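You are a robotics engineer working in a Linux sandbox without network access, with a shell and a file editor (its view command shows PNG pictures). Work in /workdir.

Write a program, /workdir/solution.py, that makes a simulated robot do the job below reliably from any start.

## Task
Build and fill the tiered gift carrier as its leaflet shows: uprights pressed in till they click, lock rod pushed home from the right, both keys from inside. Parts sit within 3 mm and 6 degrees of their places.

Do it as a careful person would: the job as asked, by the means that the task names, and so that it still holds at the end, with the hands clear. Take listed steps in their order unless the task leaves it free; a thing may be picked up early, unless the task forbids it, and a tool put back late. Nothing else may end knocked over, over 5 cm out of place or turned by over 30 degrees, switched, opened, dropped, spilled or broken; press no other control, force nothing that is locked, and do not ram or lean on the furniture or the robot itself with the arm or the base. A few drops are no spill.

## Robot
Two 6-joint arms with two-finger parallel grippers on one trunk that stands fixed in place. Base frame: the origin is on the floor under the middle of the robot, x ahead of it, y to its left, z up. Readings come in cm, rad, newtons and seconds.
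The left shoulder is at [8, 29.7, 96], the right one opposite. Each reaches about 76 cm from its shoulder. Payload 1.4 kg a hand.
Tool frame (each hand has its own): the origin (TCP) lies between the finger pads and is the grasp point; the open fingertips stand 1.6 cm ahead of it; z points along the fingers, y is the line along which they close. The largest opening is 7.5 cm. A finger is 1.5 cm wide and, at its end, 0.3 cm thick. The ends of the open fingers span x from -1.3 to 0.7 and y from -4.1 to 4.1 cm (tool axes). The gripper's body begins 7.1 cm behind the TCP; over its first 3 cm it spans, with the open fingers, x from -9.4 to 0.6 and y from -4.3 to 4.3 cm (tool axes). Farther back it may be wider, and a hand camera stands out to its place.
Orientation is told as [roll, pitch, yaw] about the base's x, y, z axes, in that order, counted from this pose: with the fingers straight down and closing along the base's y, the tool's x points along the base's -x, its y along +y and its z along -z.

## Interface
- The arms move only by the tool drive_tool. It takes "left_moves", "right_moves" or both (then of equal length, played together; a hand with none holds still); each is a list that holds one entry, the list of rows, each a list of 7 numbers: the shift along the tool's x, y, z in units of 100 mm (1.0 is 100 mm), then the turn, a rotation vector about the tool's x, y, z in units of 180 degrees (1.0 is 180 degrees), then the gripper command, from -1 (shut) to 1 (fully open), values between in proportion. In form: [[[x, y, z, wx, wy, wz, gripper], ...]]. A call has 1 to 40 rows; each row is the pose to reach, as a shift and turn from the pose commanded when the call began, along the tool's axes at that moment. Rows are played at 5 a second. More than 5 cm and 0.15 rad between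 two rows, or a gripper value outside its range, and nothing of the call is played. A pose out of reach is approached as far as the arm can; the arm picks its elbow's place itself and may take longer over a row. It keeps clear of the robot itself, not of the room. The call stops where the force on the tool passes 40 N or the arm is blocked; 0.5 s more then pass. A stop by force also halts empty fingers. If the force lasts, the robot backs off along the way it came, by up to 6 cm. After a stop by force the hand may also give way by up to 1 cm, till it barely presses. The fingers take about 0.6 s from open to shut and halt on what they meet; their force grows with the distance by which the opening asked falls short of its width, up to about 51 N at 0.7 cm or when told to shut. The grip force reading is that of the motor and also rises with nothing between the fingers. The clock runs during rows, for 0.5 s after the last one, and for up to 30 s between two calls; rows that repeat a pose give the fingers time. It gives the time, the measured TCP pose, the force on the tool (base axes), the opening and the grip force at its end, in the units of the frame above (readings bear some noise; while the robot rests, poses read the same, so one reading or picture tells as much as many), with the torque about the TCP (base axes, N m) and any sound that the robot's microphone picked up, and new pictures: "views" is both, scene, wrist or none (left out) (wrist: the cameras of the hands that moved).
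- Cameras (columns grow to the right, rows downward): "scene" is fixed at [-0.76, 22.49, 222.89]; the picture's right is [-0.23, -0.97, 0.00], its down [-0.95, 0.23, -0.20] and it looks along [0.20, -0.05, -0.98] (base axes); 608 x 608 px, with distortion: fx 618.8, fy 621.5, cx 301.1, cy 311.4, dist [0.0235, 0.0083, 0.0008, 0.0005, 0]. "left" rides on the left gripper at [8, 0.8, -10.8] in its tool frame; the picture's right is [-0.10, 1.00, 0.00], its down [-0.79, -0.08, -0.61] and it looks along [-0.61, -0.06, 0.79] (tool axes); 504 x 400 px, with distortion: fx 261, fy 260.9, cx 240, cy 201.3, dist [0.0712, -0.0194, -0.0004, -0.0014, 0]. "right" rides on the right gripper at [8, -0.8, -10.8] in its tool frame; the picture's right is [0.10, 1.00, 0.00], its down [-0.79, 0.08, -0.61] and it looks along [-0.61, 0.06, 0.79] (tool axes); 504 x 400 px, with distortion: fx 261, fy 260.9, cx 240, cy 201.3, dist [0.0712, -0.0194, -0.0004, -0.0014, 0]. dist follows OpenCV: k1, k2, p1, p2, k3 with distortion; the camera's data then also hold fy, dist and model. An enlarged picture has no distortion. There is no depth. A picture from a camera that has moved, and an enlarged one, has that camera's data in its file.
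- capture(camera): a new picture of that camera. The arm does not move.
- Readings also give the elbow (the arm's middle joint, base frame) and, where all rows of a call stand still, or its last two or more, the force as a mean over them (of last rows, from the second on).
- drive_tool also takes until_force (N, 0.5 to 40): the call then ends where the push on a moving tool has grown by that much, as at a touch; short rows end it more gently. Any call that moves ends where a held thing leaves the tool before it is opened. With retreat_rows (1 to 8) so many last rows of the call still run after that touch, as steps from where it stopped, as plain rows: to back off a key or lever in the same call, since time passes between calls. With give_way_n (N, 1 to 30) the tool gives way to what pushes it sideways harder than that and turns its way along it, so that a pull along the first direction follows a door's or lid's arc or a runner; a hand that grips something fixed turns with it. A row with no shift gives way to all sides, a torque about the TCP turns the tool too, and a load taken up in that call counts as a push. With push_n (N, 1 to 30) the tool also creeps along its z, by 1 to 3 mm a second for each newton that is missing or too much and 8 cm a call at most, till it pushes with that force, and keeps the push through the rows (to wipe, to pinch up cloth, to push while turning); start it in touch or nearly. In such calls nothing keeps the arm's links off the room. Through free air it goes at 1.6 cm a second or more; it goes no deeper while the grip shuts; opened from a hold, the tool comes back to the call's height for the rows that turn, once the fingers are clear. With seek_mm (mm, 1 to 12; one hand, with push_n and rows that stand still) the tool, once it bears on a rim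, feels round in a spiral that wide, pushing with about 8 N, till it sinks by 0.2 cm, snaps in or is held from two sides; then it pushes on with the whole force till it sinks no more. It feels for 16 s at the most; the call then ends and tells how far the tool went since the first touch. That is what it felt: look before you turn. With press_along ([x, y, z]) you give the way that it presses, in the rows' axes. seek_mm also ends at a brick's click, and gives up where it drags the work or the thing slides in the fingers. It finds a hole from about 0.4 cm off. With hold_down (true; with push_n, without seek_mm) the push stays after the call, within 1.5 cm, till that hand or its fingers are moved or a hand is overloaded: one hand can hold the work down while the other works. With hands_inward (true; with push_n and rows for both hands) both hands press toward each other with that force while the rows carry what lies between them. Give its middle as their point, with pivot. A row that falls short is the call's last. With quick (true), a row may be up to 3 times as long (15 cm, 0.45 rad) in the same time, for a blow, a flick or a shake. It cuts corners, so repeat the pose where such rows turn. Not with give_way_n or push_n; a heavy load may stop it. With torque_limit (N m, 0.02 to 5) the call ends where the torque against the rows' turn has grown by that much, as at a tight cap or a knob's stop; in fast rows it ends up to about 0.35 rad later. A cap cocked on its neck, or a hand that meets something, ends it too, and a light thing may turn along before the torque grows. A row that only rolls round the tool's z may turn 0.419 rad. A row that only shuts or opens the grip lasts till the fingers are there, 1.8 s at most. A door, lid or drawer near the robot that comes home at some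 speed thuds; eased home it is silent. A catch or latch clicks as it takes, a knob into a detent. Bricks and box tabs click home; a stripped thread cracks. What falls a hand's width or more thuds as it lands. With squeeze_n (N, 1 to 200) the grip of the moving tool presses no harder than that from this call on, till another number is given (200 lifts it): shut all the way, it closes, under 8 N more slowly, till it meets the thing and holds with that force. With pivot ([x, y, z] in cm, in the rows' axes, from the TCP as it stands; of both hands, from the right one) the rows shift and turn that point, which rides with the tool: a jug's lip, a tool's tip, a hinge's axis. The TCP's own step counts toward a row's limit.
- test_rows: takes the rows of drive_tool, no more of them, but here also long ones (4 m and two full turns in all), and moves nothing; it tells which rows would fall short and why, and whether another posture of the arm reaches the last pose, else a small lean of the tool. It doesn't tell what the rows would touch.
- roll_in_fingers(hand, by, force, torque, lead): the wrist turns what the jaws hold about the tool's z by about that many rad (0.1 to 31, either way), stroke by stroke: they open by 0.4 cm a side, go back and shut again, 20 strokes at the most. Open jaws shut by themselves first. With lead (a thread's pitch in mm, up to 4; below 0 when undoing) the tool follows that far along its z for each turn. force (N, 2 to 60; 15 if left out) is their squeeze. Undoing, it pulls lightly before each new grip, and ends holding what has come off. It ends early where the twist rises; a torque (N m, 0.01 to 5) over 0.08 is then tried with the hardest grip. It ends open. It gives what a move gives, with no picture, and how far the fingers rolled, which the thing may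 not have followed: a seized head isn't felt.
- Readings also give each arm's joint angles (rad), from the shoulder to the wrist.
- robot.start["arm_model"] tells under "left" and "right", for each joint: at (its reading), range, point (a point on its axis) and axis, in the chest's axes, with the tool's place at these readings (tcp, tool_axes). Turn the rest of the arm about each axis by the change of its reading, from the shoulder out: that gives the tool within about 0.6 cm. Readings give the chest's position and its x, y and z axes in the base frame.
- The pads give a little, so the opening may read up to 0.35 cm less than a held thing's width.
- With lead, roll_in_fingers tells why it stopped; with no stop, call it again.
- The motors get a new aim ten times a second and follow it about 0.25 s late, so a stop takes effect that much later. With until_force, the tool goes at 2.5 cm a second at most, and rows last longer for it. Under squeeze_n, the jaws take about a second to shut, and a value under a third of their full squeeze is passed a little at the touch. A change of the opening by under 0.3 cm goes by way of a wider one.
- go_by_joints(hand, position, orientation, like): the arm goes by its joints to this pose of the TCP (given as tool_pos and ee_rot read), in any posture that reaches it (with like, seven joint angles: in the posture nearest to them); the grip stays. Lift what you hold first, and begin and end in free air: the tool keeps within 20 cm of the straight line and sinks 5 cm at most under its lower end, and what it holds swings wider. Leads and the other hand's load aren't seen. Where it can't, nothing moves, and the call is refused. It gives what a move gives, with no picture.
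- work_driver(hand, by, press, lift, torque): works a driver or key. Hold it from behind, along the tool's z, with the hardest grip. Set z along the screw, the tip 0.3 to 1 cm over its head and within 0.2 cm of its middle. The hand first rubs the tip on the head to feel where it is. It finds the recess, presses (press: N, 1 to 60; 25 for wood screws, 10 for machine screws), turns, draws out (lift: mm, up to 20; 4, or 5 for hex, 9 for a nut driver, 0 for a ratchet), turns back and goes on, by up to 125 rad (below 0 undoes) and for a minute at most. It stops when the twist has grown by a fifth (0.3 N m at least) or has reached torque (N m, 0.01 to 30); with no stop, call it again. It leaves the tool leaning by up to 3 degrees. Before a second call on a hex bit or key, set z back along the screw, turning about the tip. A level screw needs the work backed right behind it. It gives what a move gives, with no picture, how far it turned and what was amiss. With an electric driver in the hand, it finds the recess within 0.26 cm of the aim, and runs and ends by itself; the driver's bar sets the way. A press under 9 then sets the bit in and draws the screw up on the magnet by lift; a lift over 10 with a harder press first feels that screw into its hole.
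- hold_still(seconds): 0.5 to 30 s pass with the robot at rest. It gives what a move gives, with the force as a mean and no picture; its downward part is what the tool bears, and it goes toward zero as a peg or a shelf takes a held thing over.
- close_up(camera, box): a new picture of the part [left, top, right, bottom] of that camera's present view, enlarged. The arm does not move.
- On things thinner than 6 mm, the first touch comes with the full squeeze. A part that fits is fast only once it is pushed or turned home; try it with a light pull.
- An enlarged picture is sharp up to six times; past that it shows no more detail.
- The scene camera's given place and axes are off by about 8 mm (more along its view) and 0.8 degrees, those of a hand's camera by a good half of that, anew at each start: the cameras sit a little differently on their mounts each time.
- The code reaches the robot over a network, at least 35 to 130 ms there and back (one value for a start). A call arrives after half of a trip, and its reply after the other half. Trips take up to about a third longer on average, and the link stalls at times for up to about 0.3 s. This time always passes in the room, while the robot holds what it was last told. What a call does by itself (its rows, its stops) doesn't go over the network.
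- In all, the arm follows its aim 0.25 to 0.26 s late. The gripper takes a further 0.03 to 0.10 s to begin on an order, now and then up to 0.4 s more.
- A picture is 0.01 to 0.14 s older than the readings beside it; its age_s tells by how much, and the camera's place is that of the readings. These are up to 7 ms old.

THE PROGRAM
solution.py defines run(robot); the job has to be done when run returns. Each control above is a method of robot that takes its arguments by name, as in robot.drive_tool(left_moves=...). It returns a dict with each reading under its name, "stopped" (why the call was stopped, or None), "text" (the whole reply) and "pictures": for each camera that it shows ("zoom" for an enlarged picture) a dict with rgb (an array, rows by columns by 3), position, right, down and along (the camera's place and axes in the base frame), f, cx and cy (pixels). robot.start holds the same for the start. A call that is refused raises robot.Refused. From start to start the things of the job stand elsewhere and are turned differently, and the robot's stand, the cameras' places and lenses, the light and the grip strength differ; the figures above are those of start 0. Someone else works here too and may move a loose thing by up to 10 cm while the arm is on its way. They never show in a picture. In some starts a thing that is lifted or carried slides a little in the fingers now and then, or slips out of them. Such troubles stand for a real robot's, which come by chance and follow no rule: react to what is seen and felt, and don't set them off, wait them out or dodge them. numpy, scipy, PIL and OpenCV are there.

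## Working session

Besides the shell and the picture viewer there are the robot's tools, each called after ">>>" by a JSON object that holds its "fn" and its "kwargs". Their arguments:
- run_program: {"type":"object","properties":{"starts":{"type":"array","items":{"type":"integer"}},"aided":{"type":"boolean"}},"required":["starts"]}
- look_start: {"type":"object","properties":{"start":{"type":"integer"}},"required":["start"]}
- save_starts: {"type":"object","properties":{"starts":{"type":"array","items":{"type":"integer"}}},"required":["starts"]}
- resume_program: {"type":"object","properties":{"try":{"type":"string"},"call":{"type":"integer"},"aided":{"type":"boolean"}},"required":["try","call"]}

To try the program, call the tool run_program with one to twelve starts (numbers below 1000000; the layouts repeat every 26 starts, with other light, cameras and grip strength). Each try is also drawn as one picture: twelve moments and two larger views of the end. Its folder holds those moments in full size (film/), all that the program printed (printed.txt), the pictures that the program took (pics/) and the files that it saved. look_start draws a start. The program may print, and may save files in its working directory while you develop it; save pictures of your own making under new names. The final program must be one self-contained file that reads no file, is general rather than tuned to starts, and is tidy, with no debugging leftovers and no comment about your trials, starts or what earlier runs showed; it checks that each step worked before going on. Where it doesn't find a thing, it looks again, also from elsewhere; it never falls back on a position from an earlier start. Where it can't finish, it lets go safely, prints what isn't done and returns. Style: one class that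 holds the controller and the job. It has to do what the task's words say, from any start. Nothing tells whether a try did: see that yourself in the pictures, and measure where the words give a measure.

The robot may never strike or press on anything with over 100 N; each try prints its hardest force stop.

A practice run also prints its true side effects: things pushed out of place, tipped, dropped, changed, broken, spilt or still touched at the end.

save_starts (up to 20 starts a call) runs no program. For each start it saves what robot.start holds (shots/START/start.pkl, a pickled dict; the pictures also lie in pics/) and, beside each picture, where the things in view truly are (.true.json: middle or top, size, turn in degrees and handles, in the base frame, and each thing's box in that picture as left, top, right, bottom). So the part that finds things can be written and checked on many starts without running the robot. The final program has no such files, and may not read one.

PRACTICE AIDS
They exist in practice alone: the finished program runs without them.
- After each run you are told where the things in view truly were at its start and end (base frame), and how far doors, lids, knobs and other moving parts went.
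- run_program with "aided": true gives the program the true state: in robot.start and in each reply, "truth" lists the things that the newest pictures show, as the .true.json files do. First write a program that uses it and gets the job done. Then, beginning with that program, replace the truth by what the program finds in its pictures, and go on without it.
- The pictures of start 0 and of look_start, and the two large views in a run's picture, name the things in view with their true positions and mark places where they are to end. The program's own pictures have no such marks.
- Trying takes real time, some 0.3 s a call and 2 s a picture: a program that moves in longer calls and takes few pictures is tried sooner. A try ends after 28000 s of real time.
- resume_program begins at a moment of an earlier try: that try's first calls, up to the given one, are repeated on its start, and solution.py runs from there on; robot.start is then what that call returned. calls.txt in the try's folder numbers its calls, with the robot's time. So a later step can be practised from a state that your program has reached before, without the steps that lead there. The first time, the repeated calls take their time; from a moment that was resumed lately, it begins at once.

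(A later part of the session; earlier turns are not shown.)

```bash
cd /workdir; cat src/c_parts.py src/d_fit.py
```

```text
G = dict(slab=1.8, rim=2.39, wall=0.45, mx=8.7, mw=0.615, ml=1.26, foot=0.62, tray=4.48, iz=1.79, wr=2.18, wx=3.6, wy=2.6,
         sp=4.6, sw=1.575, sl=4.285, siz=1.79, lid0=0.62, lid1=1.17, kx=1.39, ky=1.18, kz=3.38, kh=2.28, khw=0.5, l1=0.885, l2=1.065,
         ub=1.24, ubw=1.21, ul=14.72, ut=17.56, utw=0.99, rh=10.1, rhw=0.425, keyh=16.3, keyw=0.38,
         bw=0.665, bl=1.05, bx=8.7, khl=1.16, ksl=2.07, ksw=0.3, ks0=0.03, ks1=0.63, rr=0.29, rl=19.45, rhl=1.9, rhr=0.75,
         tr=2.09, th=2.5, tb=0.15, tr1=1.575, tr2=1.695, fl=4.17, fw=1.485, fh=2.12, fb=0.02, fx1=1.32, fy1=4.0,
         rh0=0.15, bz0=0.27,
         t0=0.3, t1=0.77, z1=-1.07, t2=2.3, z2=-4.76, xo=0.65, xi=0.6, xi2=5.16, yi0=0.0, yi2=0.19, ztip=1.57)


def frame_solids(bottom, top):
    inner_x, inner_y = 8 - G['wall'], 6 - G['wall']
    return [corners((-8, -6, bottom), (8, -inner_y, top)), corners((-8, inner_y, bottom), (8, 6, top)),
            corners((-8, -6, bottom), (-inner_x, 6, top)), corners((inner_x, -6, bottom), (8, 6, top))]


def base_shape():
    low, high = (-10.7, -6.6, G['bz0']), (10.7, 6.6, G['slab'])
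    edges = box_edges(low, high) + box_edges((-8, -6, G['slab']), (8, 6, G['rim']))
    for level in (G['slab'], G['rim']):
        edges += rectangle((0, 0, level), X * (8 - G['wall']), Y * (6 - G['wall']), Z)
    for side in (-1, 1):
        edges += rectangle((side * G['mx'], 0, G['slab']), X * G['mw'], Y * G['ml'], Z)
    return make_shape([corners(low, high)] + frame_solids(G['slab'], G['rim']), edges)


def tray_shape(hollows, level):
    edges = box_edges((-8, -6, G['foot']), (8, 6, G['tray'])) + hollows
    for height in (level, G['tray']):
        edges += rectangle((0, 0, height), X * (8 - G['wall']), Y * (6 - G['wall']), Z)
    return make_shape([corners((-7.5, -5.5, 0), (7.5, 5.5, level))] + frame_solids(G['foot'], G['tray']), edges)


def round_tray_shape():
    return tray_shape([edge for x in (-1, 1) for y in (-1, 1)
                       for edge in outline(ring((x * G['wx'], y * G['wy'], G['iz']), Z, G['wr']), Z)], G['iz'])


def slotted_tray_shape():
    return tray_shape([edge for x in (-1, 0, 1)
                       for edge in rectangle((x * G['sp'], 0, G['siz']), X * G['sw'], Y * G['sl'], Z)], G['siz'])


def lid_shape():
    plate = (-8, -6, G['lid0']), (8, 6, G['lid1'])
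    knob = (-G['kx'], -G['ky'], G['lid1']), (G['kx'], G['ky'], G['kz'])
    edges = box_edges(*plate) + box_edges(*knob)
    for inset in (G['l1'], G['l2']):
        edges += rectangle((0, 0, G['lid1']), X * (8 - inset), Y * (6 - inset), Z)
    for side in (-1, 1):
        edges += rectangle((side * G['kx'], 0, G['kh']), Y * G['khw'], Z * G['khw'], side * X)
    return make_shape([corners(*plate), corners(*knob)], edges)


def upright_shape():
    """The origin is on the lower shoulder; z runs up its length and x through its holes."""
    body = (-0.6, -1.8, 0), (0.6, 1.8, G['ul'])
    foot = (-0.6, -G['ubw'], 0.15 - G['ub']), (0.6, G['ubw'], 0)
    head = (-0.6, -G['utw'], G['ul']), (0.6, G['utw'], G['ut'] - 0.25)
    edges = box_edges(*body, leave=(Z, -Z)) + box_edges(*foot, leave=(Z, -Z)) + box_edges(*head, leave=(Z, -Z))
    edges += rectangle((0, 0, -G['ub']), X * 0.45, Y * (G['ubw'] - 0.15), -Z)
    edges += rectangle((0, 0, G['ut']), X * 0.35, Y * (G['utw'] - 0.25), Z)
    for side in (-1, 1):
        for level, half in ((G['rh'], G['rhw']), (G['keyh'], G['keyw'])):
            edges += rectangle((side * 0.6, 0, level), Y * half, Z * half, side * X)
        for level, inner, face in ((0, G['ubw'], -Z), (G['ul'], G['utw'], Z)):
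            outer = np.array([0.6, side * 1.8, level])
            edges.append((outer, outer - 1.2 * X, face, side * Y, True))
            edges += [(np.array([x, side * inner, level]), np.array([x, side * 1.8, level]), face, X * x / 0.6, True)
                      for x in (-0.6, 0.6)]
    return make_shape([corners(*body), corners(*foot), corners(*head)], edges, 0.25)


def bar_shape():
    low, high = (-10.7, -1.8, 0), (10.7, 1.8, 1.2)
    edges = box_edges(low, high)
    for side in (-1, 1):
        edges += rectangle((side * G['bx'], 0, 1.2), X * G['bw'], Y * G['bl'], Z)
    return make_shape([corners(low, high)], edges, 0.25)


def key_shape():
    """The origin is under the head's shoulder; the shank points along x."""
    head = (-G['khl'], -0.7, 0), (0, 0.7, 1.6)
    shank = (0, -G['ksw'], G['ks0']), (G['ksl'], G['ksw'], G['ks1'])
    return make_shape([corners(*head), corners(*shank)], box_edges(*head) + box_edges(*shank, leave=(-X,)), 0.1, 0.5)


def rod_shape():
    """The origin is on the axis at the head's shoulder; the tip points along -x."""
    neck, tip, top = -X * (G['rl'] - 0.5), -X * G['rl'], X * G['rhl']
    edges = drum_edges(0 * X, neck, G['rr'], (False, False)) + drum_edges(neck, tip, G['rr'], (False, False), 0.08)
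    edges += drum_edges(X * G['rh0'], top, G['rhr'])
    return make_shape([drum(0 * X, neck, G['rr'] - 0.02), drum(X * G['rh0'], top, G['rhr'] - 0.02)], edges, 0.2)


def tin_shape():
    edges = drum_edges(Z * G['tb'], Z * G['th'], G['tr'])
    edges += outline(ring(Z * 2.6, Z, G['tr1']), Z) + outline(ring(Z * 2.6, Z, G['tr2']), Z)
    return make_shape([drum(0 * Z, Z * G['th'], G['tr'] - 0.02)], edges)


def finger_shape():
    low, high = (-G['fw'], -G['fl'], G['fb']), (G['fw'], G['fl'], G['fh'])
    edges = [(*edge[:4], False) for edge in box_edges(low, high)] + rectangle(Z * 2.2, X * G['fx1'], Y * G['fy1'], Z)
    return make_shape([corners(low, high)], edges, 0.2)


def jaw_shape(side):
    """One finger of a gripper in the tool frame, with its pad at y = 0."""
    def placed(points):
        return np.array(points, float) * (1, side, 1)

    back = placed([(G['xo'], G['t0'], G['ztip']), (G['xo'], G['t1'], G['z1']), (G['xo'], G['t2'], G['z2'])])
    slope = placed([(G['xo'], G['yi0'], G['ztip']), (-G['xi'], G['yi0'], G['ztip']), (-G['xi2'], G['yi2'], -3.6)])
    tip = placed([(G['xo'], 0.03, 1.6), (G['xo'], G['t0'] - 0.03, 1.6)])
    edges = [(a, b, X, X, True) for a, b in ((back[0], back[1]), (back[1], back[2]), (tip[0], tip[1]))]
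    edges += [(a, b, -side * Y, -side * Y, True) for a, b in zip(slope, slope[1:])]
    point = [(x, y, 1.58) for x in (-0.58, 0.62) for y in (0.02, 0.28)]
    knee = [(x, y, -1.0) for x in (-2.8, 0.62) for y in (0.12, 0.72)]
    root = [(x, y, z) for x, z in ((-6.1, -4.7), (0.62, -4.7)) for y in (0.25, 2.25)]
    solids = [placed(point + knee), placed(knee + root), placed(corners((-9.4, 0.2, -6.2), (0.62, 2.6, -4.75)))]
    return make_shape(solids, edges, 0.12, 0.9)


def palm_shape():
    camera = apply(pose((8.8, 0, -12.55), turn(-Y * 37.6 * DEG)), corners((-1.15, -2.0, -1.15), (1.15, 2.0, 1.15)))
    return make_shape([corners((-9.4, -4.4, -8.8), (0.7, 4.4, -6.1)), corners((-9.3, -2.9, -14.7), (-1.5, 2.9, -8.8)),
                       corners((-1.5, -0.9, -13.3), (8, 0.9, -12.3)), camera], [], grain=1.6)


def all_shapes():
    return dict(base=base_shape(), round=round_tray_shape(), slotted=slotted_tray_shape(), lid=lid_shape(),
                upright=upright_shape(), bar=bar_shape(), key=key_shape(), rod=rod_shape(), tin=tin_shape(),
                finger=finger_shape(), jaw1=jaw_shape(1), jaw0=jaw_shape(-1), palm=palm_shape())


def block(low, high, grain=3.0):
    return make_shape([corners(low, high)], [], grain=grain)


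# ---------------------------------------------------------------- the kinds of parts and the ways to hold them

TIP = 1.6
TILTS = np.arange(-54, 55, 6) * DEG


def resting(shape, rotation=np.eye(3)):
    """The pose of a shape that lies on the plane z = 0, its footprint centred on the origin."""
    hull = shape.hull @ rotation.T
    return pose(np.r_[-(hull.min(0) + hull.max(0))[:2] / 2, max(0, -hull[:, 2].min())], rotation)


def grips_of(rest, holds, tilts=TILTS):
    """Tool poses in the part's frame, for holds (x, y, lowest height, heading of the jaws, width, cost) as it rests."""
    grips = []
    for x, y, floor, heading, width, cost in holds:
        for side in (0, math.pi):
            for tilt in tilts:
                axes = turn(Z * (heading + side - math.pi / 2)) @ turn(-Y * tilt) @ DOWN
                tip = np.r_[(x, y) + 0.4 * axes[:2, 2], floor + 0.65 * abs(math.sin(tilt))]
                grips.append(Record(tool=inverse(rest) @ pose(tip - TIP * axes[:, 2], axes), width=width,
                                    cost=cost + 0.5 * (tilt - 15 * DEG) ** 2))
    return grips


def leaned(tools, widths, lean):
    """Tool poses (..., 4, 4) tipped so that one jaw is lower, and raised so that it comes no lower than before."""
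    axes = np.cross(Z, tools[..., :3, 1])
    swing = Rotation.from_rotvec(lean * axes.reshape(-1, 3)).as_matrix().reshape(*axes.shape, 3)
    pivots = tools[..., :3, 3] + (TIP - 0.5) * tools[..., :3, 2]
    result = tools.copy()
    result[..., :3, :3] = swing @ tools[..., :3, :3]
    result[..., :3, 3] = pivots - (TIP - 0.5) * result[..., :3, 2]
    result[..., 2, 3] += (widths / 2 + 0.3) * abs(math.sin(lean)) - 0.5 * (1 - math.cos(lean))
    return result


def make_kind(shape, colours, holds, turns=2, rotation=np.eye(3), squeeze=200, tilts=TILTS, axis=Z, leans=()):
    rest = resting(shape, rotation)
    twins = [pose(rotation=turn(axis * 2 * math.pi * k / turns)) for k in range(turns)]
    even = turns > 1 and abs((rotation @ axis)[2]) > 0.9
    return Record(shape=shape, colours=colours, rest=rest, grips=grips_of(rest, holds, tilts), twins=twins, even=even,
                  squeeze=squeeze, leans=np.r_[0, leans, np.negative(leans)] * DEG)


def all_kinds():
    along, across = 0.0, math.pi / 2
    walls = [(x, -5.775, 2.7, across, 0.45, 0.02 * x * x) for x in (-4, -2, 0, 2, 4)]
    walls += [(7.775, y, 2.7, along, 0.45, 1.0) for y in (-3.9, 3.9)]
    return dict(
        base=make_kind(base_shape(), ['wood'], []),
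        round=make_kind(round_tray_shape(), ['red', 'gold'], walls),
        slotted=make_kind(slotted_tray_shape(), ['red', 'gold'], walls),
        lid=make_kind(lid_shape(), ['red', 'gold'], [(0, 0, 1.6, across, 2.36, 0), (0, 0, 1.6, along, 2.78, 0)]),
        bar=make_kind(bar_shape(), ['wood'], [(x, 0, 0.12, across, 3.6, 0.015 * x * x) for x in (0, 3, 6, 8, 9.5)]
                      + [(10.03, 0, 0.2, along, 1.33, 2.0)], leans=(5, 10, 15)),
        upright=make_kind(upright_shape(), ['wood'], [(x, 0, 0.12, across, 3.6, 0.02 * (x + 1.5) ** 2) for x in (-4, -1.5, 1, 3.5)],
                          rotation=turn(Y * math.pi / 2), tilts=np.r_[-48:-20:3, 21:49:3] * DEG),
        rod=make_kind(rod_shape(), ['gold', 'wood'], [(9.75, 0, 0.12, across, 1.45, 0), (7.0, 0, 0.1, across, 0.58, 1.0)], 24,
                      turn(-Y * 1.35 * DEG), axis=X, leans=(7, 14, 21, 28)),
        finger=make_kind(finger_shape(), None, [(0, y, 1.1, along, 2.97, 0.05 * y * y) for y in (0, 2)], squeeze=25),
        tin=make_kind(tin_shape(), None, [(0, 0, floor, along, 4.18, cost) for floor, cost in ((1.2, 0), (1.6, 0.4))], 24, squeeze=25),
        key=make_kind(key_shape(), ['gold'], [(-1.05, 0, 0.4, across, 1.4, 0), (-1.04, 0, 0.8, along, 1.16, 0.5)], 1, squeeze=25))


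# ---------------------------------------------------------------- fitting shapes to pictures

BINS = 8


def camera_frame(picture):
    axes = np.array([picture['right'], picture['down'], picture['along']], float).T
    return pose(picture['position'], Rotation.from_matrix(axes).as_matrix())


def lens_of(picture):
    return Record(f=picture['f'], centre=np.array([picture['cx'], picture['cy']]),
                  size=np.array(np.shape(picture['rgb'])[1::-1]))


def make_view(picture, frame):
    """A picture with its camera and its colour gradients."""
    rgb = np.asarray(picture['rgb'])
    tone = cv2.GaussianBlur(np.log(rgb.astype(np.float32) + 25), (0, 0), 0.9)
    return Record(rgb=rgb, tone=tone, frame=frame, maps={}, **vars(lens_of(picture)),
                  slopes=[cv2.Sobel(tone, cv2.CV_32F, dx, 1 - dx, scale=1 / 8) for dx in (1, 0)])


def project(view, points):
    local = apply(inverse(view.frame), points)
    return view.f * local[..., :2] / np.maximum(local[..., 2:], 0.5) + view.centre, local[..., 2]


def in_picture(view, points, margin=3):
    pixels, depth = project(view, points)
    return (depth > 3) & (pixels > margin).all(-1) & (pixels < view.size - 1 - margin).all(-1)


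def pixel_rates(view, points):
    """How the points' pixels move (n, 2, 6) under a twist."""
    local = apply(inverse(view.frame), points)
    axes = view.frame[:3, :3].T
    shift = view.f / local[:, 2, None, None] * (axes[:2] - (local[:, :2] / local[:, 2:])[..., None] * axes[2])
    return np.concatenate([shift, np.cross(points[:, None], shift)], axis=2)


def hidden(eye, points, bodies):
    """Which points lie behind one of the bodies (shape, pose), seen from the eye; its own housing aside."""
    result = np.zeros(len(points), bool)
    for shape, frame in bodies:
        back = inverse(frame)
        start = apply(back, eye)
        rays = apply(back, points) - start
        reach = np.clip(rays @ (shape.middle - start) / (rays * rays).sum(1), 0, 1)
        near = np.flatnonzero(np.linalg.norm(start + reach[:, None] * rays - shape.middle, axis=1) < shape.radius)
        for planes in shape.solids if len(near) else ():
            heights = planes[:, :3] @ start + planes[:, 3] + 0.02
            if heights.max() > 2.5:
                rates = rays[near] @ planes[:, :3].T + 1e-9
                cuts = -heights / rates
                enters, leaves = np.where(rates < 0, cuts, 0).max(1), np.where(rates > 0, cuts, 1).min(1)
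                result[near] |= np.maximum(enters, 0) < np.minimum(leaves, 1)
    return result


def visible_edges(view, bodies, others, margin=3):
    """Samples of the bodies' edges that the view shows, each weighted by its length in the picture."""
    eye, found = view.frame[:3, 3], []
    for number, (shape, frame) in enumerate(bodies):
        sight = apply(inverse(frame), eye) - shape.points
        sight /= np.linalg.norm(sight, axis=1)[:, None]
        first, second = ((normal * sight).sum(1) for normal in shape.normals)
        shown = np.where(shape.sharp, np.maximum(first, second) > 0.12, first * second < 0)
        shown &= np.abs((shape.steps * sight).sum(1)) < 0.985 * np.linalg.norm(shape.steps, axis=1)
        found.append(np.c_[apply(frame, shape.points[shown]), shape.steps[shown] @ frame[:3, :3].T,
                           np.full(shown.sum(), number)])
    found = np.vstack(found)
    found = found[in_picture(view, found[:, :3], margin)]
    found = found[~hidden(eye, found[:, :3], list(bodies) + list(others))]
    rates = pixel_rates(view, found[:, :3])
    along = (rates[..., :3] @ found[:, 3:6, None])[..., 0]
    lengths = np.linalg.norm(along, axis=1)
    return Record(points=found[:, :3], pixels=project(view, found[:, :3])[0], rates=rates, owner=found[:, 6].astype(int),
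                  normals=along[:, ::-1] * (-1, 1) / lengths[:, None], weight=np.minimum(lengths / 4, 1))


def edge_maps(view, blur):
    """Per direction, how much edge lies within about `blur` pixels of each place."""
    if 'sharp' not in view.maps:
        gx, gy = view.slopes
        xx, xy, yy = (cv2.GaussianBlur(cv2.transform(a * b, np.ones((1, 3), np.float32)), (0, 0), 0.8)
                      for a, b in ((gx, gx), (gx, gy), (gy, gy)))
        view.maps['sharp'] = []
        for angle in np.arange(BINS) * math.pi / BINS:
            c, s = math.cos(angle), math.sin(angle)
            across = np.sqrt(np.maximum(c * c * xx + 2 * c * s * xy + s * s * yy, 0))
            along = np.sqrt(np.maximum(xx + yy - across * across, 0))
            excess = np.maximum(across - 2 * along, 0) ** 2
            view.maps['sharp'].append(excess / (excess + 0.04 ** 2))
    if blur not in view.maps:
        step = max(1, blur // 2)
        maps = []
        for sharp in view.maps['sharp']:
            small = cv2.resize(sharp, None, fx=1 / step, fy=1 / step, interpolation=cv2.INTER_AREA)
            near, around = (cv2.GaussianBlur(small, (0, 0), size / step) for size in (blur, 2 * blur + 3))
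            maps.append(np.pad((near - 0.7 * around) * math.hypot(1, blur / 1.5), 1))
        view.maps[blur] = np.array(maps), step
    return view.maps[blur]


def edge_steps(view, edges, reach):
    """For each sample, the distance along its normal to the likeliest edge, and that edge's strength."""
    offsets = np.arange(-math.ceil(2 * reach) - 1, math.ceil(2 * reach) + 1.1, 0.5)
    normals, sums = edges.normals[:, None], 0
    for side in (-2, 0, 2):
        spots = edges.pixels[:, None] + offsets[:, None] * normals + side * normals[..., ::-1] * (1, -1)
        sums = sums + sum(cv2.remap(slope, spots.astype(np.float32), None, cv2.INTER_CUBIC) * normals[..., k, None]
                          for k, slope in enumerate(view.slopes))
    strength = np.linalg.norm(sums, axis=2) / 3
    before, here, after = strength[:, :-2], strength[:, 1:-1], strength[:, 2:]
    worth = ((here > before) & (here >= after)) * here / (here + 0.1) * np.exp(-0.5 * (offsets[1:-1] / reach) ** 2)
    rows, best = np.arange(len(worth)), worth.argmax(1)
    before, here, after = before[rows, best], here[rows, best], after[rows, best]
    steps = offsets[1:-1][best] + 0.25 * (after - before) / np.maximum(2 * here - before - after, 1e-9)
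    return steps, here ** 2 / (here ** 2 + 0.025 ** 2) * (worth.max(1) > 0)


def search(view, bodies, twists, others):
    """Likely values of the freedoms, best first, from a swarm that settles on ever sharper edge maps."""
    random = np.random.default_rng(0)
    edges = visible_edges(view, bodies, others, -20)
    keep = np.argsort(random.random(len(edges.owner)) / edges.weight)[:300]
    if len(keep) < 8:
        return []
    rates = edges.rates[keep] @ twists[edges.owner[keep]]
    gains, axes = np.linalg.svd(rates.reshape(2 * len(keep), -1) / math.sqrt(len(keep)), full_matrices=False)[1:]
    count = min(7, (gains > 0.8).sum())
    if not count:
        return []
    gains, axes = gains[:count], axes[:count]
    rates, pixels = (rates @ axes.T).astype(np.float32), edges.pixels[keep].astype(np.float32)
    bins = np.round(np.arctan2(*edges.normals[keep].T[::-1]) / math.pi * BINS).astype(np.int32) % BINS

    def leaders(swarm, blur, number, gap):
        maps, step = edge_maps(view, blur)
        columns, rows = (np.clip((pixels[:, k] + 0.5 + swarm.astype(np.float32) @ rates[:, k].T) / step + 1,
                                 0, maps.shape[2 - k] - 1).astype(np.int32) for k in (0, 1))
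        scores = maps.ravel()[(bins * maps.shape[1] + rows) * maps.shape[2] + columns].mean(1)
        order = swarm[np.argsort(0.003 * (swarm ** 2).sum(1) - scores)[:600]]
        free, chosen = np.ones(len(order), bool), []
        while free.any() and len(chosen) < number:
            chosen.append(free.argmax())
            free &= np.linalg.norm((order - order[chosen[-1]]) * gains, axis=1) > gap
        return order[chosen]

    size = int(np.clip(150 * np.prod(np.maximum(gains / 2, 1)), 300, 1500))
    swarm = random.normal(size=(3 * size, count)) * 1.2
    for blur in [blur for blur in (16, 8, 4, 2) if blur <= max(2, gains[0] / 3)] + [1]:
        for spread in (1.2, 0.6):
            best = leaders(swarm, blur, 40, 0.7 * blur)
            noise = random.normal(size=(size, count)) * np.minimum(spread * blur / gains, 0.6) / math.sqrt(count / 3)
            parents = random.integers(len(best), size=size) * random.integers(1, 3, size) // 2
            swarm = np.vstack([best, best[parents] + noise])
    return list(leaders(swarm, 1, 3, 3.0) @ axes)


def settle(view, posed, twists, others, values, heeded):
    """Draw the bodies' edges onto those of the picture, starting from these values of the freedoms."""
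    for reach in (3.0, 2.0, 1.5, 1.5):
        edges = visible_edges(view, posed(values), others)
        if len(edges.owner) < 8:
            return None
        rows = (edges.normals[:, None] @ edges.rates @ twists[edges.owner])[:, 0]
        steps, trust = edge_steps(view, edges, reach)
        amounts = np.bincount(edges.owner, edges.weight, len(twists))
        share = trust * edges.weight * (heeded / (1 + amounts / 60))[edges.owner]
        change = np.zeros(len(values))
        for _ in range(4):
            weights = share / (1 + ((steps - rows @ change) / (0.6 * reach)) ** 2) ** 2
            information = rows.T @ (rows * weights[:, None]) + np.eye(len(values))
            change = np.linalg.solve(information, rows.T @ (weights * steps) - values)
        values = values + change
    support = np.bincount(edges.owner, edges.weight * trust * (np.abs(steps - rows @ change) < 1.5), len(twists))
    return Record(values=values, spread=np.linalg.inv(information), amounts=amounts,
                  matches=support / np.maximum(amounts, 5),
                  merit=support.sum() / (amounts.sum() + 10) - 0.003 * values @ values / len(twists))


def fit(view, posed, twists, others=(), least=0.0):
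    """The values of the freedoms (each of unit variance) that lay the bodies' edges best on the view; or None.

    posed(values) gives the bodies (shape, pose), and twists (body, 6, freedom) how they move with the values.
    Bodies that match less than `least` have no say.
    """
    rest = np.zeros(twists.shape[2])
    results = [settle(view, posed, twists, others, values, 1.0) for values in search(view, posed(rest), twists, others) + [rest]]
    best = max((result for result in results if result), key=lambda result: result.merit, default=None)
    if best and best.matches.min() < least:
        return settle(view, posed, twists, others, best.values, best.matches >= least)
    return best


def fit_alone(view, shape, frame, twists, others=()):
    """The pose of one body that fits the view best, and how well it does."""
    result = fit(view, lambda values: [(shape, screw(twists @ values) @ frame)], twists[None], others)
    if result is None:
        return frame, 0.0
    return screw(twists @ result.values) @ frame, result.matches[0]
```

```bash
cd /workdir; cat src/e_arm.py src/e_find.py src/f_class.py
```

```text
# ---------------------------------------------------------------- the arm's geometry

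JOINTS = [0, 1, 3, 4, 5, 6]
SQUARE = np.array([0, 0, 1, 1, 1, 0]) * math.pi / 2


def chain(arm, angles):
    """The tool's pose, the joints' axes and points on them."""
    motion, axes, points = np.eye(4), [], []
    for axis, point, change in zip(arm.axes, arm.points, angles - arm.at):
        axes.append(motion[:3, :3] @ axis)
        points.append(apply(motion, point))
        swing = turn(axis * change)
        motion = motion @ pose(point - swing @ point, swing)
    return motion @ arm.tool, np.array(axes), np.array(points)


def make_arm(model, chest):
    """The arm's model, restated for the square posture: upper arm up, forearm ahead, fingers down."""
    arm = Record(at=np.array(model['at'])[JOINTS], axes=np.array([unit(model['axis'][k]) for k in JOINTS]),
                 points=apply(chest, np.array(model['point'])[JOINTS]),
                 tool=chest @ pose(model['tcp'], Rotation.from_matrix(np.array(model['tool_axes']).T).as_matrix()))
    tool, axes, points = chain(arm, SQUARE)
    wrist = np.array([points[5, 0], points[5, 1], points[4, 2]])
    return Record(at=SQUARE, axes=axes, points=points, tool=tool, wrist=wrist, range=np.array(model['range'])[JOINTS],
                  wrist_in_tool=apply(inverse(tool), wrist))


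def joint_angles(arm, tools):
    """The joint angles for tool poses (..., 4, 4), elbow up; not a number where a pose is too far."""
    foot, shoulder, elbow, knuckle = arm.points[:4]
    wrist = tools[..., :3, :3] @ arm.wrist_in_tool + tools[..., :3, 3] - foot
    heading = np.arctan2(wrist[..., 1], wrist[..., 0])
    rows = tools[..., :3, :3] @ DOWN
    cos, sin = np.cos(heading)[..., None], np.sin(heading)[..., None]
    out, across = cos * rows[..., 0, :] + sin * rows[..., 1, :], cos * rows[..., 1, :] - sin * rows[..., 0, :]
    pitch, roll = np.arctan2(out[..., 2], rows[..., 2, 2]), -np.arcsin(np.clip(across[..., 2], -1, 1))
    spin = np.arctan2(across[..., 0], across[..., 1])
    drop = knuckle[2] - arm.wrist[2]
    ahead = np.hypot(wrist[..., 0], wrist[..., 1]) + drop * np.sin(pitch) - (shoulder[0] - foot[0])
    above = wrist[..., 2] + drop * np.cos(pitch) - (shoulder[2] - foot[2])
    upper, fore = np.linalg.norm(elbow - shoulder), np.linalg.norm(knuckle - elbow)
    cosine = (ahead ** 2 + above ** 2 - upper ** 2 - fore ** 2) / (2 * upper * fore)
    bend = np.arccos(np.where(np.abs(cosine) < 1, cosine, np.nan))
    lean = np.arctan2(ahead, above) - np.arctan2(fore * np.sin(bend), upper + fore * cosine)
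    bend = bend - math.atan2(knuckle[0] - elbow[0], knuckle[2] - elbow[2])
    signs = np.sign(arm.axes[range(6), (2, 1, 1, 1, 0, 2)])
    return SQUARE + signs * np.stack([heading, lean, bend, pitch - lean - bend, roll, spin], axis=-1)


def joint_room(arm, tools):
    """How far the postures for the tool poses are from a joint limit, a stretched elbow or a locked wrist."""
    angles = joint_angles(arm, tools)
    room = np.minimum(angles - arm.range[:, 0], arm.range[:, 1] - angles).min(-1)
    room = np.minimum(room, np.minimum((angles[..., 2] - 0.4) / 2, 1.25 - np.abs(angles[..., 4] - SQUARE[4])))
    return np.nan_to_num(room, nan=-1.0)


def error_twists(arm, angles):
    """How the true tool differs from its reading (6, 24), for errors of one standard deviation each.

    They are: the joints' zero points, their sag under weight, the arm's mounting, and what remains at the tool.
    """
    tool, axes, points = chain(arm, angles)
    joints = np.c_[np.cross(points, axes), axes].T * DEG
    levers = (np.cross(apply(tool, (-4, 0, -9)) - points, -Z) * axes).sum(1)
    return np.c_[joints * (1.0, 1.0, 1.0, 1.8, 1.8, 2.2), joints * levers * (0, 0.015, 0.02, 0.06, 0.06, 0.06),
                 freedom(pose(arm.points[0]), 0.12, 0.12), freedom(tool, 0.09, 0.18)]


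def tool_reading(reply, name):
    rotation = Rotation.from_euler('xyz', reply[name + '_ee_rot']).as_matrix() @ DOWN
    return pose(reply[name + '_tool_pos'], rotation), np.array(reply[name + '_joint angles'])[JOINTS]


# ---------------------------------------------------------------- finding things by their colour and outline

COLOURS = dict(table=(0, 0, 0), shadow=(0, 0, -0.6), black=(0, 0, -1.5), white=(0.08, -0.08, 0.43),
               wood=(0.31, -0.12, -0.7), red=(0.9, -0.13, -0.63), gold=(0.23, -0.65, -0.2), orange=(0.38, -1.2, -0.2),
               blue=(-0.23, 0.25, -0.35), green=(-0.28, -0.39, -0.3))
CELL = 0.3
GRID = np.stack(np.meshgrid(np.arange(12, 80, CELL), np.arange(-75, 75, CELL)), axis=-1)


def from_above(view, image, height):
    """An image of the view, laid out over the level plane at that height; and which cells it covers."""
    points = np.dstack([GRID, np.full(GRID.shape[:2], height)])
    pixels = project(view, points)[0].astype(np.float32)
    return cv2.remap(image, pixels, None, cv2.INTER_LINEAR), in_picture(view, points)


def colour_map(view, height):
    """For each pixel the number of the nearest colour, taken relative to the colour of the table."""
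    tone = np.log(cv2.GaussianBlur(view.rgb, (0, 0), 0.7).astype(np.float32) + 8)
    colour = np.dstack([tone[..., 0] - tone[..., 1], tone[..., 2] - tone[..., 1], tone.mean(2)])
    plan, covered = from_above(view, colour, height)
    grey = plan[covered & (GRID[..., 0] > 25) & (GRID[..., 0] < 62)]
    grey = grey[(np.abs(grey[:, :2]).max(1) < 0.25) & (grey[:, 2] > 4.0)]
    colour -= np.median(grey, axis=0) if len(grey) > 100 else (-0.04, -0.02, 4.9)
    return np.argmin([(((colour - np.float32(entry)) * np.float32((1, 1, 0.4))) ** 2).sum(2)
                      for entry in COLOURS.values()], axis=0)


def without(view, colours, bodies):
    """The colour map with these bodies painted over in the table's colour."""
    colours = colours.astype(np.uint8)
    for shape, frame in bodies:
        pixels, depth = project(view, apply(frame, shape.hull))
        if depth.min() > 3:
            cv2.fillConvexPoly(colours, cv2.convexHull(pixels.round().astype(np.int32)), 0)
    return colours


def stencils(shape, frame, sight):
    """Filters that take the mean over the shape's outline, as seen along the sight line, and over a band around it."""
    size, fine = 2 * math.ceil((shape.radius + 4) / CELL) + 1, CELL / 3
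    inside = np.zeros((3 * size, 3 * size), np.uint8)
    for piece in shape.pieces:
        points = apply(frame, piece)
        cells = (points[:, :2] - points[:, 2:] * sight[:2] / sight[2]) / fine + 3 * size // 2
        cv2.fillConvexPoly(inside, cv2.convexHull(cells.round().astype(np.int32)), 1)
    away = cv2.distanceTransform(1 - inside, cv2.DIST_L2, 3) * fine
    return [cv2.resize(np.float32(9 * area / area.sum()), (size, size), interpolation=cv2.INTER_AREA)
            for area in (inside, (away > 0.5) & (away < 1.7))]


def sightings(view, colours, kind, rest, names, height, others):
    """Where the view shows a part of this kind, in these colours, resting so at this height: (quality, pose)."""
    extent = np.ptp(apply(rest, kind.shape.hull), axis=0)
    wanted = np.isin(colours, [list(COLOURS).index(name) for name in names])
    layers, covered = from_above(view, np.float32(np.dstack([wanted, colours > 1])), height + extent[2] / 2)
    if layers[..., 0].sum() * CELL ** 2 < 0.08 * extent[0] * extent[1]:
        return []
    left, top, width, depth = cv2.boundingRect((layers[..., 0] > 0.3).astype(np.uint8))
    window = np.s_[max(top - 9, 0):top + depth + 9, max(left - 9, 0):left + width + 9]
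    sight = np.r_[GRID[layers[..., 0] > 0.3].mean(0), height] - view.frame[:3, 3]
    yaws = np.arange(0, math.pi if kind.even else 2 * math.pi, np.clip(0.6 * extent[:2].min() / extent.max(), 0.05, 0.25))
    scores = []
    for yaw in yaws:
        inside, around = stencils(kind.shape, flat(0, 0, -extent[2] / 2, yaw) @ rest, sight)
        scores.append(cv2.filter2D(layers[window][..., 0], -1, inside) - 1.5 * cv2.filter2D(layers[window][..., 1], -1, around))
    best, headings, found = np.max(scores, axis=0) * covered[window], yaws[np.argmax(scores, axis=0)], []
    while best.max() > 0.25 and len(found) < 4:
        cell = np.unravel_index(best.argmax(), best.shape)
        spot, tries = GRID[window][cell], []
        for swing in ([0] if kind.even else [0, math.pi]) + ([-0.4, 0.4] if extent.max() < 4 else []):
            frame = flat(*spot, height, headings[cell] + swing)
            twists = freedom(frame, (0.5, 0.5, 0.2), (0.3, 0.3, 5 if extent.max() > 6 else 10))
            tries.append(fit_alone(view, kind.shape, frame @ rest, twists, others))
        frame, match = max(tries, key=lambda entry: entry[1])
        shown = in_picture(view, apply(frame, kind.shape.hull)).mean()
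        found.append((match * (0.5 + 0.5 * shown) * min(1, 0.6 + 0.6 * best[cell]), frame))
        best[np.linalg.norm(GRID[window] - spot, axis=2) < max(2.5, 0.45 * extent[:2].max())] = 0
    return found


# ---------------------------------------------------------------- the leaflet

def leaflet():
    """The steps in their order. Places are in the base's frame: x to the right, y away from the robot, z up.

    A part comes in along its path of offsets from the place; it is lined up afresh at each of them.
    """
    def step(name, kind, place, path, colours=None):
        return Record(name=name, kind=kind, place=place, path=[np.array(offset, float) for offset in path], colours=colours)

    def lowered(*heights):
        return [Z * height for height in heights]

    sides = (('left', -1), ('right', 1))
    steps = [step(f'{name} upright', 'upright', flat(8.7 * side, 0, 1.8), lowered(3.0, 1.55)) for name, side in sides]
    steps.append(step('round-welled tray', 'round', flat(0, 0, 1.8), lowered(19.0, 17.4, 1.0)))
    for depth, y in (('back', 1), ('front', -1)):
        steps += [step(f'{depth} {name} tin', 'tin', flat(3.6 * side, 2.6 * y, 2.8), lowered(5.0, 1.1),
                       ['blue' if side == y else 'green']) for name, side in sides]
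    steps.append(step('slotted tray', 'slotted', flat(0, 0, 5.7), lowered(15.1, 13.5, 1.0)))
    for name, x, colours in (('left', -4.6, ['white']), ('right', 4.6, ['white']), ('middle', 0, ['orange', 'gold'])):
        steps.append(step(f'{name} tea finger', 'finger', flat(x, 0, 6.7), lowered(5.0, 1.1), colours))
    steps.append(step('lid', 'lid', flat(0, 0, 9.6), lowered(11.2, 9.6, 1.0)))
    steps.append(step('lock rod', 'rod', flat(9.15, 0, 11.9), [X * 21.2, X * 19.9, X * 12.0, X * 2.5]))
    steps.append(step('handle bar', 'bar', flat(0, 0, 16.52), lowered(4.6, 3.2)))
    steps += [step(f'{name} key', 'key', flat(8.1 * side, 0, 17.72, math.pi * (side < 0)),
                   [(-2.6 * side, 0, 1.6), (-2.4 * side, 0, 0.06)]) for name, side in sides]
    return steps


class CarrierBuilder:
    """Keeps one joint estimate of the arms' errors, the cameras and the parts, and builds the carrier with it."""

    def __init__(self, robot):
        self.robot, start = robot, robot.start
        self.random = np.random.default_rng(0)
        self.kinds, self.steps = all_kinds(), leaflet()
        self.jaws, self.palm = (jaw_shape(-1), jaw_shape(1)), palm_shape()
        self.links = [block((-4, -4.5, -4), (4, 4.5, 30.5)), block((-5, -4, -4), (3.5, 4, 29)), block((-7, -3.8, -3.5), (3.8, 3.8, 11))]
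        self.trunk = block((-30, -38, 0), (13, 38, 125), 0), np.eye(4)
        self.state, self.doubt = np.zeros(0), np.zeros((0, 0))
        self.table = self.add_node(None, flat(0, 0, 74))
        self.loosen(self.table, self.table.local, (0, 0, 0.3), 0)
        self.scene = self.add_camera('scene', None, camera_frame(start['pictures']['scene']), (0.8, 0.8, 1.5), 0.8)
        self.hands = [self.add_hand(name, side) for name, side in (('left', 1), ('right', -1))]
        self.parts = [self.add_part('base', ['wood'])] + [self.add_part(step.kind, step.colours) for step in self.steps]
        self.base, self.limit, self.front = self.parts[0], None, 40.0
        self.note(start)

    # ------------------------------------------------------------ the estimate

    def allot(self, count, variance=0.0):
        start = len(self.state)
        self.state, self.doubt = np.pad(self.state, (0, count)), np.pad(self.doubt, (0, count))
        self.doubt[start:, start:] = variance * np.eye(count)
        return slice(start, start + count)

    def add_node(self, parent, local, **details):
        return Record(parent=parent, local=local, slot=self.allot(6), arm=None, **details)

    def add_camera(self, name, parent, frame, shifts, turns):
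        local = frame if parent is None else inverse(parent.reading) @ frame
        camera = self.add_node(parent, local, name=name, lens=lens_of(self.robot.start['pictures'][name]))
        self.loosen(camera, frame, shifts, turns)
        return camera

    def add_hand(self, name, side):
        start = self.robot.start
        arm = make_arm(start['arm_model'][name], pose(start['chest position']))
        reading, angles = tool_reading(start, name)
        hand = Record(name=name, side=side, arm=arm, parent=None, slot=self.allot(24, 1.0), reading=reading, angles=angles,
                      aim=reading, errors=error_twists(arm, angles), asked=7.5, load=None)
        hand.camera = self.add_camera(name, hand, camera_frame(start['pictures'][name]), (0.3, 0.3, 0.7), 0.35)
        return hand

    def add_part(self, name, colours):
        kind = self.kinds[name]
        return self.add_node(self.table, np.eye(4), name=name, kind=kind, shape=kind.shape, colours=colours or kind.colours,
                             known=False)

    def pose_of(self, node, state=None):
        state = self.state if state is None else state
        if node.arm:
            return screw(node.errors @ state[node.slot]) @ node.reading
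        local = node.local @ screw(state[node.slot])
        return self.pose_of(node.parent, state) @ local if node.parent else local

    def rates_of(self, node):
        """The twist of a node for each entry of the state."""
        rates = self.rates_of(node.parent) if node.parent else np.zeros((6, len(self.state)))
        rates[:, node.slot] = node.errors if node.arm else carried(self.pose_of(node))
        return rates

    def loosen(self, node, frame, shifts, turns):
        """Grow the doubt about a node by shifts (cm) along and turns (degrees) about the axes of a frame."""
        twists = carried(inverse(self.pose_of(node))) @ freedom(frame, shifts, turns)
        self.doubt[node.slot, node.slot] += twists @ twists.T

    def attach(self, part, parent, frame, shifts, turns, axes=None):
        """Start afresh with a part that is at about this pose and moves with the parent."""
        part.parent, part.local, part.known = parent, inverse(self.pose_of(parent)) @ frame, True
        self.state[part.slot] = self.doubt[part.slot] = self.doubt[:, part.slot] = 0
        self.loosen(part, pose(apply(frame, part.shape.middle)) if axes is None else axes, shifts, turns)

    def note(self, reply):
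        """Take in the readings. The part of a tool's error that no model explains is renewed as the arm moves."""
        for hand in self.hands:
            reading, angles = tool_reading(reply, hand.name)
            keep = math.exp(-max(0.0, np.linalg.norm(angles - hand.angles) - 0.002) / 0.6)
            rest = slice(hand.slot.stop - 6, hand.slot.stop)
            self.state[rest] *= keep
            self.doubt[rest] *= keep
            self.doubt[:, rest] *= keep
            self.doubt[rest, rest] += (1 - keep ** 2) * np.eye(6)
            hand.reading, hand.angles, hand.errors = reading, angles, error_twists(hand.arm, angles)
            hand.opening = reply[hand.name + '_opening']

    def reading_for(self, hand, tool):
        """What the arm reads when its tool truly has this pose."""
        reading = inverse(self.pose_of(hand) @ inverse(hand.reading)) @ tool
        for _ in range(2):
            angles = joint_angles(hand.arm, reading)
            if np.isfinite(angles).all():
                reading = screw(-error_twists(hand.arm, angles) @ self.state[hand.slot]) @ tool
        return reading

    def height(self):
        return self.pose_of(self.table)[2, 3]

    def bodies(self, parts):
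        return [(part.shape, self.pose_of(part)) for part in parts if part.known]

    def gripper(self, tool, opening):
        jaws = [(jaw, tool @ pose(side * Y * opening / 2)) for jaw, side in zip(self.jaws, (-1, 1))]
        return jaws + [(self.palm, tool)]

    def arm_bodies(self, hand, angles):
        """Blocks around the upper arm, the forearm and the wrist."""
        tool, axes, points = chain(hand.arm, angles)
        wrist = apply(tool, hand.arm.wrist_in_tool)
        frames = []
        for start, end in ((points[1], points[2]), (points[2], points[3]), (wrist, points[3])):
            ahead = unit(end - start)
            frames.append(pose(start, np.array([np.cross(axes[1], ahead), axes[1], ahead]).T))
        return list(zip(self.links, frames))

    def robot_bodies(self, hand):
        return self.gripper(self.pose_of(hand), hand.opening) + self.arm_bodies(hand, hand.angles)

    def other(self, hand):
        return self.hands[hand is self.hands[0]]
```

```bash
cd /workdir; cat src/g_motion.py src/h_vision.py
```

```text
    # ------------------------------------------------------------ moving

    def play(self, hand, aims, opening=None, **options):
        """Lead the hand's command through these poses; False if that was stopped."""
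        hand.asked = hand.asked if opening is None else opening
        grip = float(np.clip(2 * hand.asked / 7.5 - 1, -1, 1))
        for start in range(0, len(aims), 20):
            moves = [inverse(hand.aim) @ aim for aim in aims[start:start + 20]]
            rows = [[*(move[:3, 3] / 10).tolist(), *(turn_of(move) / math.pi).tolist(), grip] for move in moves]
            self.reply = self.robot.drive_tool(**{hand.name + '_moves': [rows]}, **options)
            self.note(self.reply)
            if self.reply['stopped']:
                hand.aim = hand.reading
                return False
            hand.aim = hand.aim @ moves[-1]
        return True

    def aim_at(self, hand, aim, step=2.0, **options):
        distance, angle = apart(hand.aim, aim)
        count = max(1, math.ceil(max(distance / step, angle / 0.1)))
        return self.play(hand, [blend(hand.aim, aim, (k + 1) / count) for k in range(count)], **options)

    def glide(self, hand, tool, step=2.0, **options):
        """Go straight to a true pose of the tool; the command keeps its present lead over the reading."""
        return self.aim_at(hand, self.reading_for(hand, tool) @ inverse(hand.reading) @ hand.aim, step, **options)

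    def set_jaws(self, hand, opening, **options):
        return self.play(hand, [hand.aim], opening, **options)

    def close_in(self, hand, tool, tolerance, point=(0, 0, 0), way=None, tries=6):
        """Correct till a point that rides with the tool is where this pose has it; along the way it matters less."""
        for attempt in range(tries + 1):
            error = apply(tool, point) - apply(self.pose_of(hand), point)
            if way is not None:
                error -= 0.7 * way * (error @ way)
            if np.linalg.norm(error) < tolerance and apart(tool, self.pose_of(hand))[1] < 0.3 * tolerance:
                return True
            if attempt == tries or apart(hand.aim, hand.reading)[0] > 1.8 or not self.glide(hand, tool):
                return False

    def obstacles(self, hand, leave=None):
        parts = [part for part in self.parts if part is not leave and part is not hand.load]
        return self.bodies(parts) + self.robot_bodies(self.other(hand)) + [self.trunk]

    def free_gaps(self, points):
        """How far points are above the table and short of the stands behind the parts."""
        gaps = points[:, 2] - self.height()
        return gaps if self.limit is None else np.minimum(gaps, self.limit[3] - points @ self.limit[:3])

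    def path_gaps(self, hand, path, obstacles):
        """The clearance of the hand, its wrist and its load at each posture of a path."""
        held = [(hand.load.shape, inverse(self.pose_of(hand)) @ self.pose_of(hand.load))] if hand.load else []
        skin = skins(self.gripper(np.eye(4), max(hand.opening, hand.asked)) + held)
        first, last = (error_twists(hand.arm, path[k]) @ self.state[hand.slot] for k in (0, -1))
        points = np.array([np.vstack([apply(screw(first + (last - first) * share) @ chain(hand.arm, angles)[0], skin),
                                      skins(self.arm_bodies(hand, angles)[2:])])
                           for angles, share in zip(path, np.linspace(0, 1, len(path)))])
        crowd = points.reshape(-1, 3)
        return np.minimum(gap_to(crowd, obstacles), self.free_gaps(crowd)).reshape(len(path), -1).min(1)

    def route(self, hand, goal):
        """Postures from here to the goal that keep clear of everything: straight, or by way of raised ones."""
        start, obstacles = hand.angles, self.obstacles(hand)
        ends = np.minimum(self.path_gaps(hand, [start, goal], obstacles), 1.8) - 0.25
        weights, candidates = np.array([50, 45, 35, 25, 20, 12]), [[start, goal]]
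        for count in range(240):
            spread = 0.08 + 0.3 * count / 240
            shares = ([self.random.random()], sorted(self.random.random(2) * 0.3 + (0, 0.7)))[count % 2]
            vias = [start + (goal - start) * share + spread * (self.random.normal(size=6) * 0.7 - (0, 1.2, 0.2, -0.8, 0, 0))
                    for share in shares]
            if joint_room(hand.arm, np.array([chain(hand.arm, via)[0] for via in vias])).min() > 0.03:
                candidates.append([start, *vias, goal])
        for stops in sorted(candidates, key=lambda stops: np.linalg.norm(np.diff(stops, axis=0) * weights, axis=1).sum()):
            lengths = np.r_[0, np.cumsum(np.linalg.norm(np.diff(stops, axis=0) * weights, axis=1) + 1e-6)]

            def along(marks):
                return np.array([np.interp(marks, lengths, joint) for joint in np.transpose(stops)]).T

            def clear(spacing):
                marks = np.linspace(0, lengths[-1], 2 + math.ceil(lengths[-1] / spacing))
                needed = np.minimum(np.minimum(ends[0] + 0.12 * marks, ends[1] + 0.12 * marks[::-1]), 1.8)
                return (self.path_gaps(hand, along(marks), obstacles) >= needed).all()

            if clear(9.0) and clear(2.0):
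                shares = np.linspace(0, 1, 3 + math.ceil(lengths[-1] / 2.4))[1:]
                return along(lengths[-1] * (shares - 0.6 * np.sin(2 * math.pi * shares) / (2 * math.pi)))
        return None

    def travel(self, hand, tool, opening=None):
        """Take the tool through free air to a true pose."""
        if opening is not None and abs(opening - hand.asked) > 0.2:
            self.set_jaws(hand, opening)
        reading = self.reading_for(hand, tool)
        path = self.route(hand, joint_angles(hand.arm, reading)) if joint_room(hand.arm, reading) > 0 else None
        if path is None:
            return False
        aims, last = [], hand.aim
        for aim in (chain(hand.arm, angles)[0] for angles in path):
            distance, angle = apart(last, aim)
            count = math.ceil(max(distance / 4.8, angle / 0.145, 0.1))
            aims += [blend(last, aim, (k + 1) / count) for k in range(count)]
            last = aim
        return self.play(hand, aims)

    def park(self, hand):
        tool = flat(4, 55 * hand.side, 100, 90 * DEG * hand.side) @ pose(rotation=DOWN)
        return apart(self.pose_of(hand), tool)[0] < 4 or self.travel(hand, tool)

    # ------------------------------------------------------------ looking

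    def picture(self, camera, points=None):
        """A new picture, enlarged so that it just holds the points."""
        size = camera.lens.size
        half, middle = size / 2, size / 2
        if points is not None:
            pixels = np.clip(project(Record(frame=self.pose_of(camera), **vars(camera.lens)), points)[0], 0, size)
            half = np.clip((np.ptp(pixels, axis=0) / size).max() + 0.04, 1 / 6, 1) * size / 2
            middle = np.clip((pixels.min(0) + pixels.max(0)) / 2, half, size - half)
        reply = self.robot.close_up(camera=camera.name, box=np.r_[middle - half, middle + half].round().astype(int).tolist())
        self.note(reply)
        view = make_view(reply['pictures']['zoom'], self.pose_of(camera))
        view.camera = camera
        return view

    def screens(self, leave=()):
        """All that can hide something: both arms and the parts."""
        parts = [part for part in self.parts if not any(part is other for other in leave)]
        return self.bodies(parts) + [body for hand in self.hands for body in self.robot_bodies(hand)]

    def see(self, view, nodes, least=0.55, others=None):
        """Fit the nodes' shapes to the view together and learn from those that match. Each is told its match."""
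        view.frame = self.pose_of(view.camera)
        owners = visible_edges(view, self.bodies(nodes), self.screens(nodes) if others is None else others, -10)
        amounts = np.bincount(owners.owner, owners.weight, len(nodes))
        for node in nodes:
            node.match, node.amount = 0.0, 0.0
        nodes = [node for node, amount in zip(nodes, amounts) if amount > 6]
        if not nodes:
            return
        rates = np.array([self.rates_of(node) for node in nodes]) - self.rates_of(view.camera)
        sizes, axes = np.linalg.eigh(self.doubt)
        root = axes * np.sqrt(np.maximum(sizes, 0))
        sizes, axes = np.linalg.svd(np.vstack(rates) @ root, full_matrices=False)[1:]
        basis = root @ axes[sizes > 1e-5].T

        def posed(values):
            state = self.state + basis @ values
            back = view.frame @ inverse(self.pose_of(view.camera, state))
            return [(node.shape, back @ self.pose_of(node, state)) for node in nodes]

        result = fit(view, posed, rates @ basis, self.screens(nodes) if others is None else others, least)
        if result:
            self.state = self.state + basis @ result.values
            self.doubt = self.doubt - basis @ (np.eye(len(result.values)) - result.spread) @ basis.T
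            view.frame = self.pose_of(view.camera)
            for node, match, amount in zip(nodes, result.matches, result.amounts):
                node.match, node.amount = match, amount

    def look(self, camera, points=None):
        view = self.picture(camera, points)
        self.see(view, [part for part in self.parts if part.known])
        return view

    def sight_jaws(self, hand):
        """Learn how a camera sits on its hand from the open jaws."""
        tool = self.pose_of(hand)
        view = self.picture(hand.camera, apply(tool, corners((-2, -4.6, -2), (0.7, 4.6, 2.5))))
        jaws = [self.add_node(hand, inverse(tool) @ frame, shape=shape, known=True)
                for shape, frame in self.gripper(tool, hand.opening)[:2]]
        for jaw in jaws:
            self.loosen(jaw, tool, 0.04, 0.15)
        self.see(view, jaws, 0.5, [])

    def taken(self, shape, frame):
        """Whether a known part already stands there."""
        middle = apply(frame, shape.middle)
        return any(gap_to(middle[None], [(block(other.hull.min(0), other.hull.max(0), 0), place)])[0] < 0.4
                   for other, place in self.bodies(self.parts))

    def find(self, views):
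        """Search the views for the parts that aren't known, the large ones first."""
        for names in (('base', 'round', 'slotted', 'lid', 'bar', 'upright'), ('rod', 'finger', 'tin'), ('key',)):
            sorts = {(part.name, *part.colours): part for part in self.parts if not part.known and part.name in names}
            found = []
            for view in views if sorts else ():
                view.frame = self.pose_of(view.camera)
                colours = without(view, colour_map(view, self.height()), self.bodies(self.parts))
                for sort, part in sorts.items():
                    found += [(quality, sort, view, inverse(view.frame) @ frame) for quality, frame in
                              sightings(view, colours, part.kind, part.kind.rest, part.colours, self.height(), self.screens())]
            for quality, sort, view, local in sorted(found, key=lambda entry: -entry[0]):
                part = next((part for part in self.parts if not part.known and (part.name, *part.colours) == sort), None)
                frame = self.pose_of(view.camera) @ local
                if part and quality > 0.55 and not self.taken(part.shape, frame):
                    self.lay(part, frame, 0.5, 4)
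                    self.see(view, [part])
                    part.known = part.match > 0.55

    def lay(self, part, frame, shift, swing):
        """Take a part as lying on the table at about this pose."""
        spot = frame @ inverse(part.kind.rest)
        frame = flat(*spot[:2, 3], self.height(), yaw_of(spot)) @ part.kind.rest
        self.attach(part, self.table, frame, (shift, shift, 0.015), (0.1, 0.1, swing))
```

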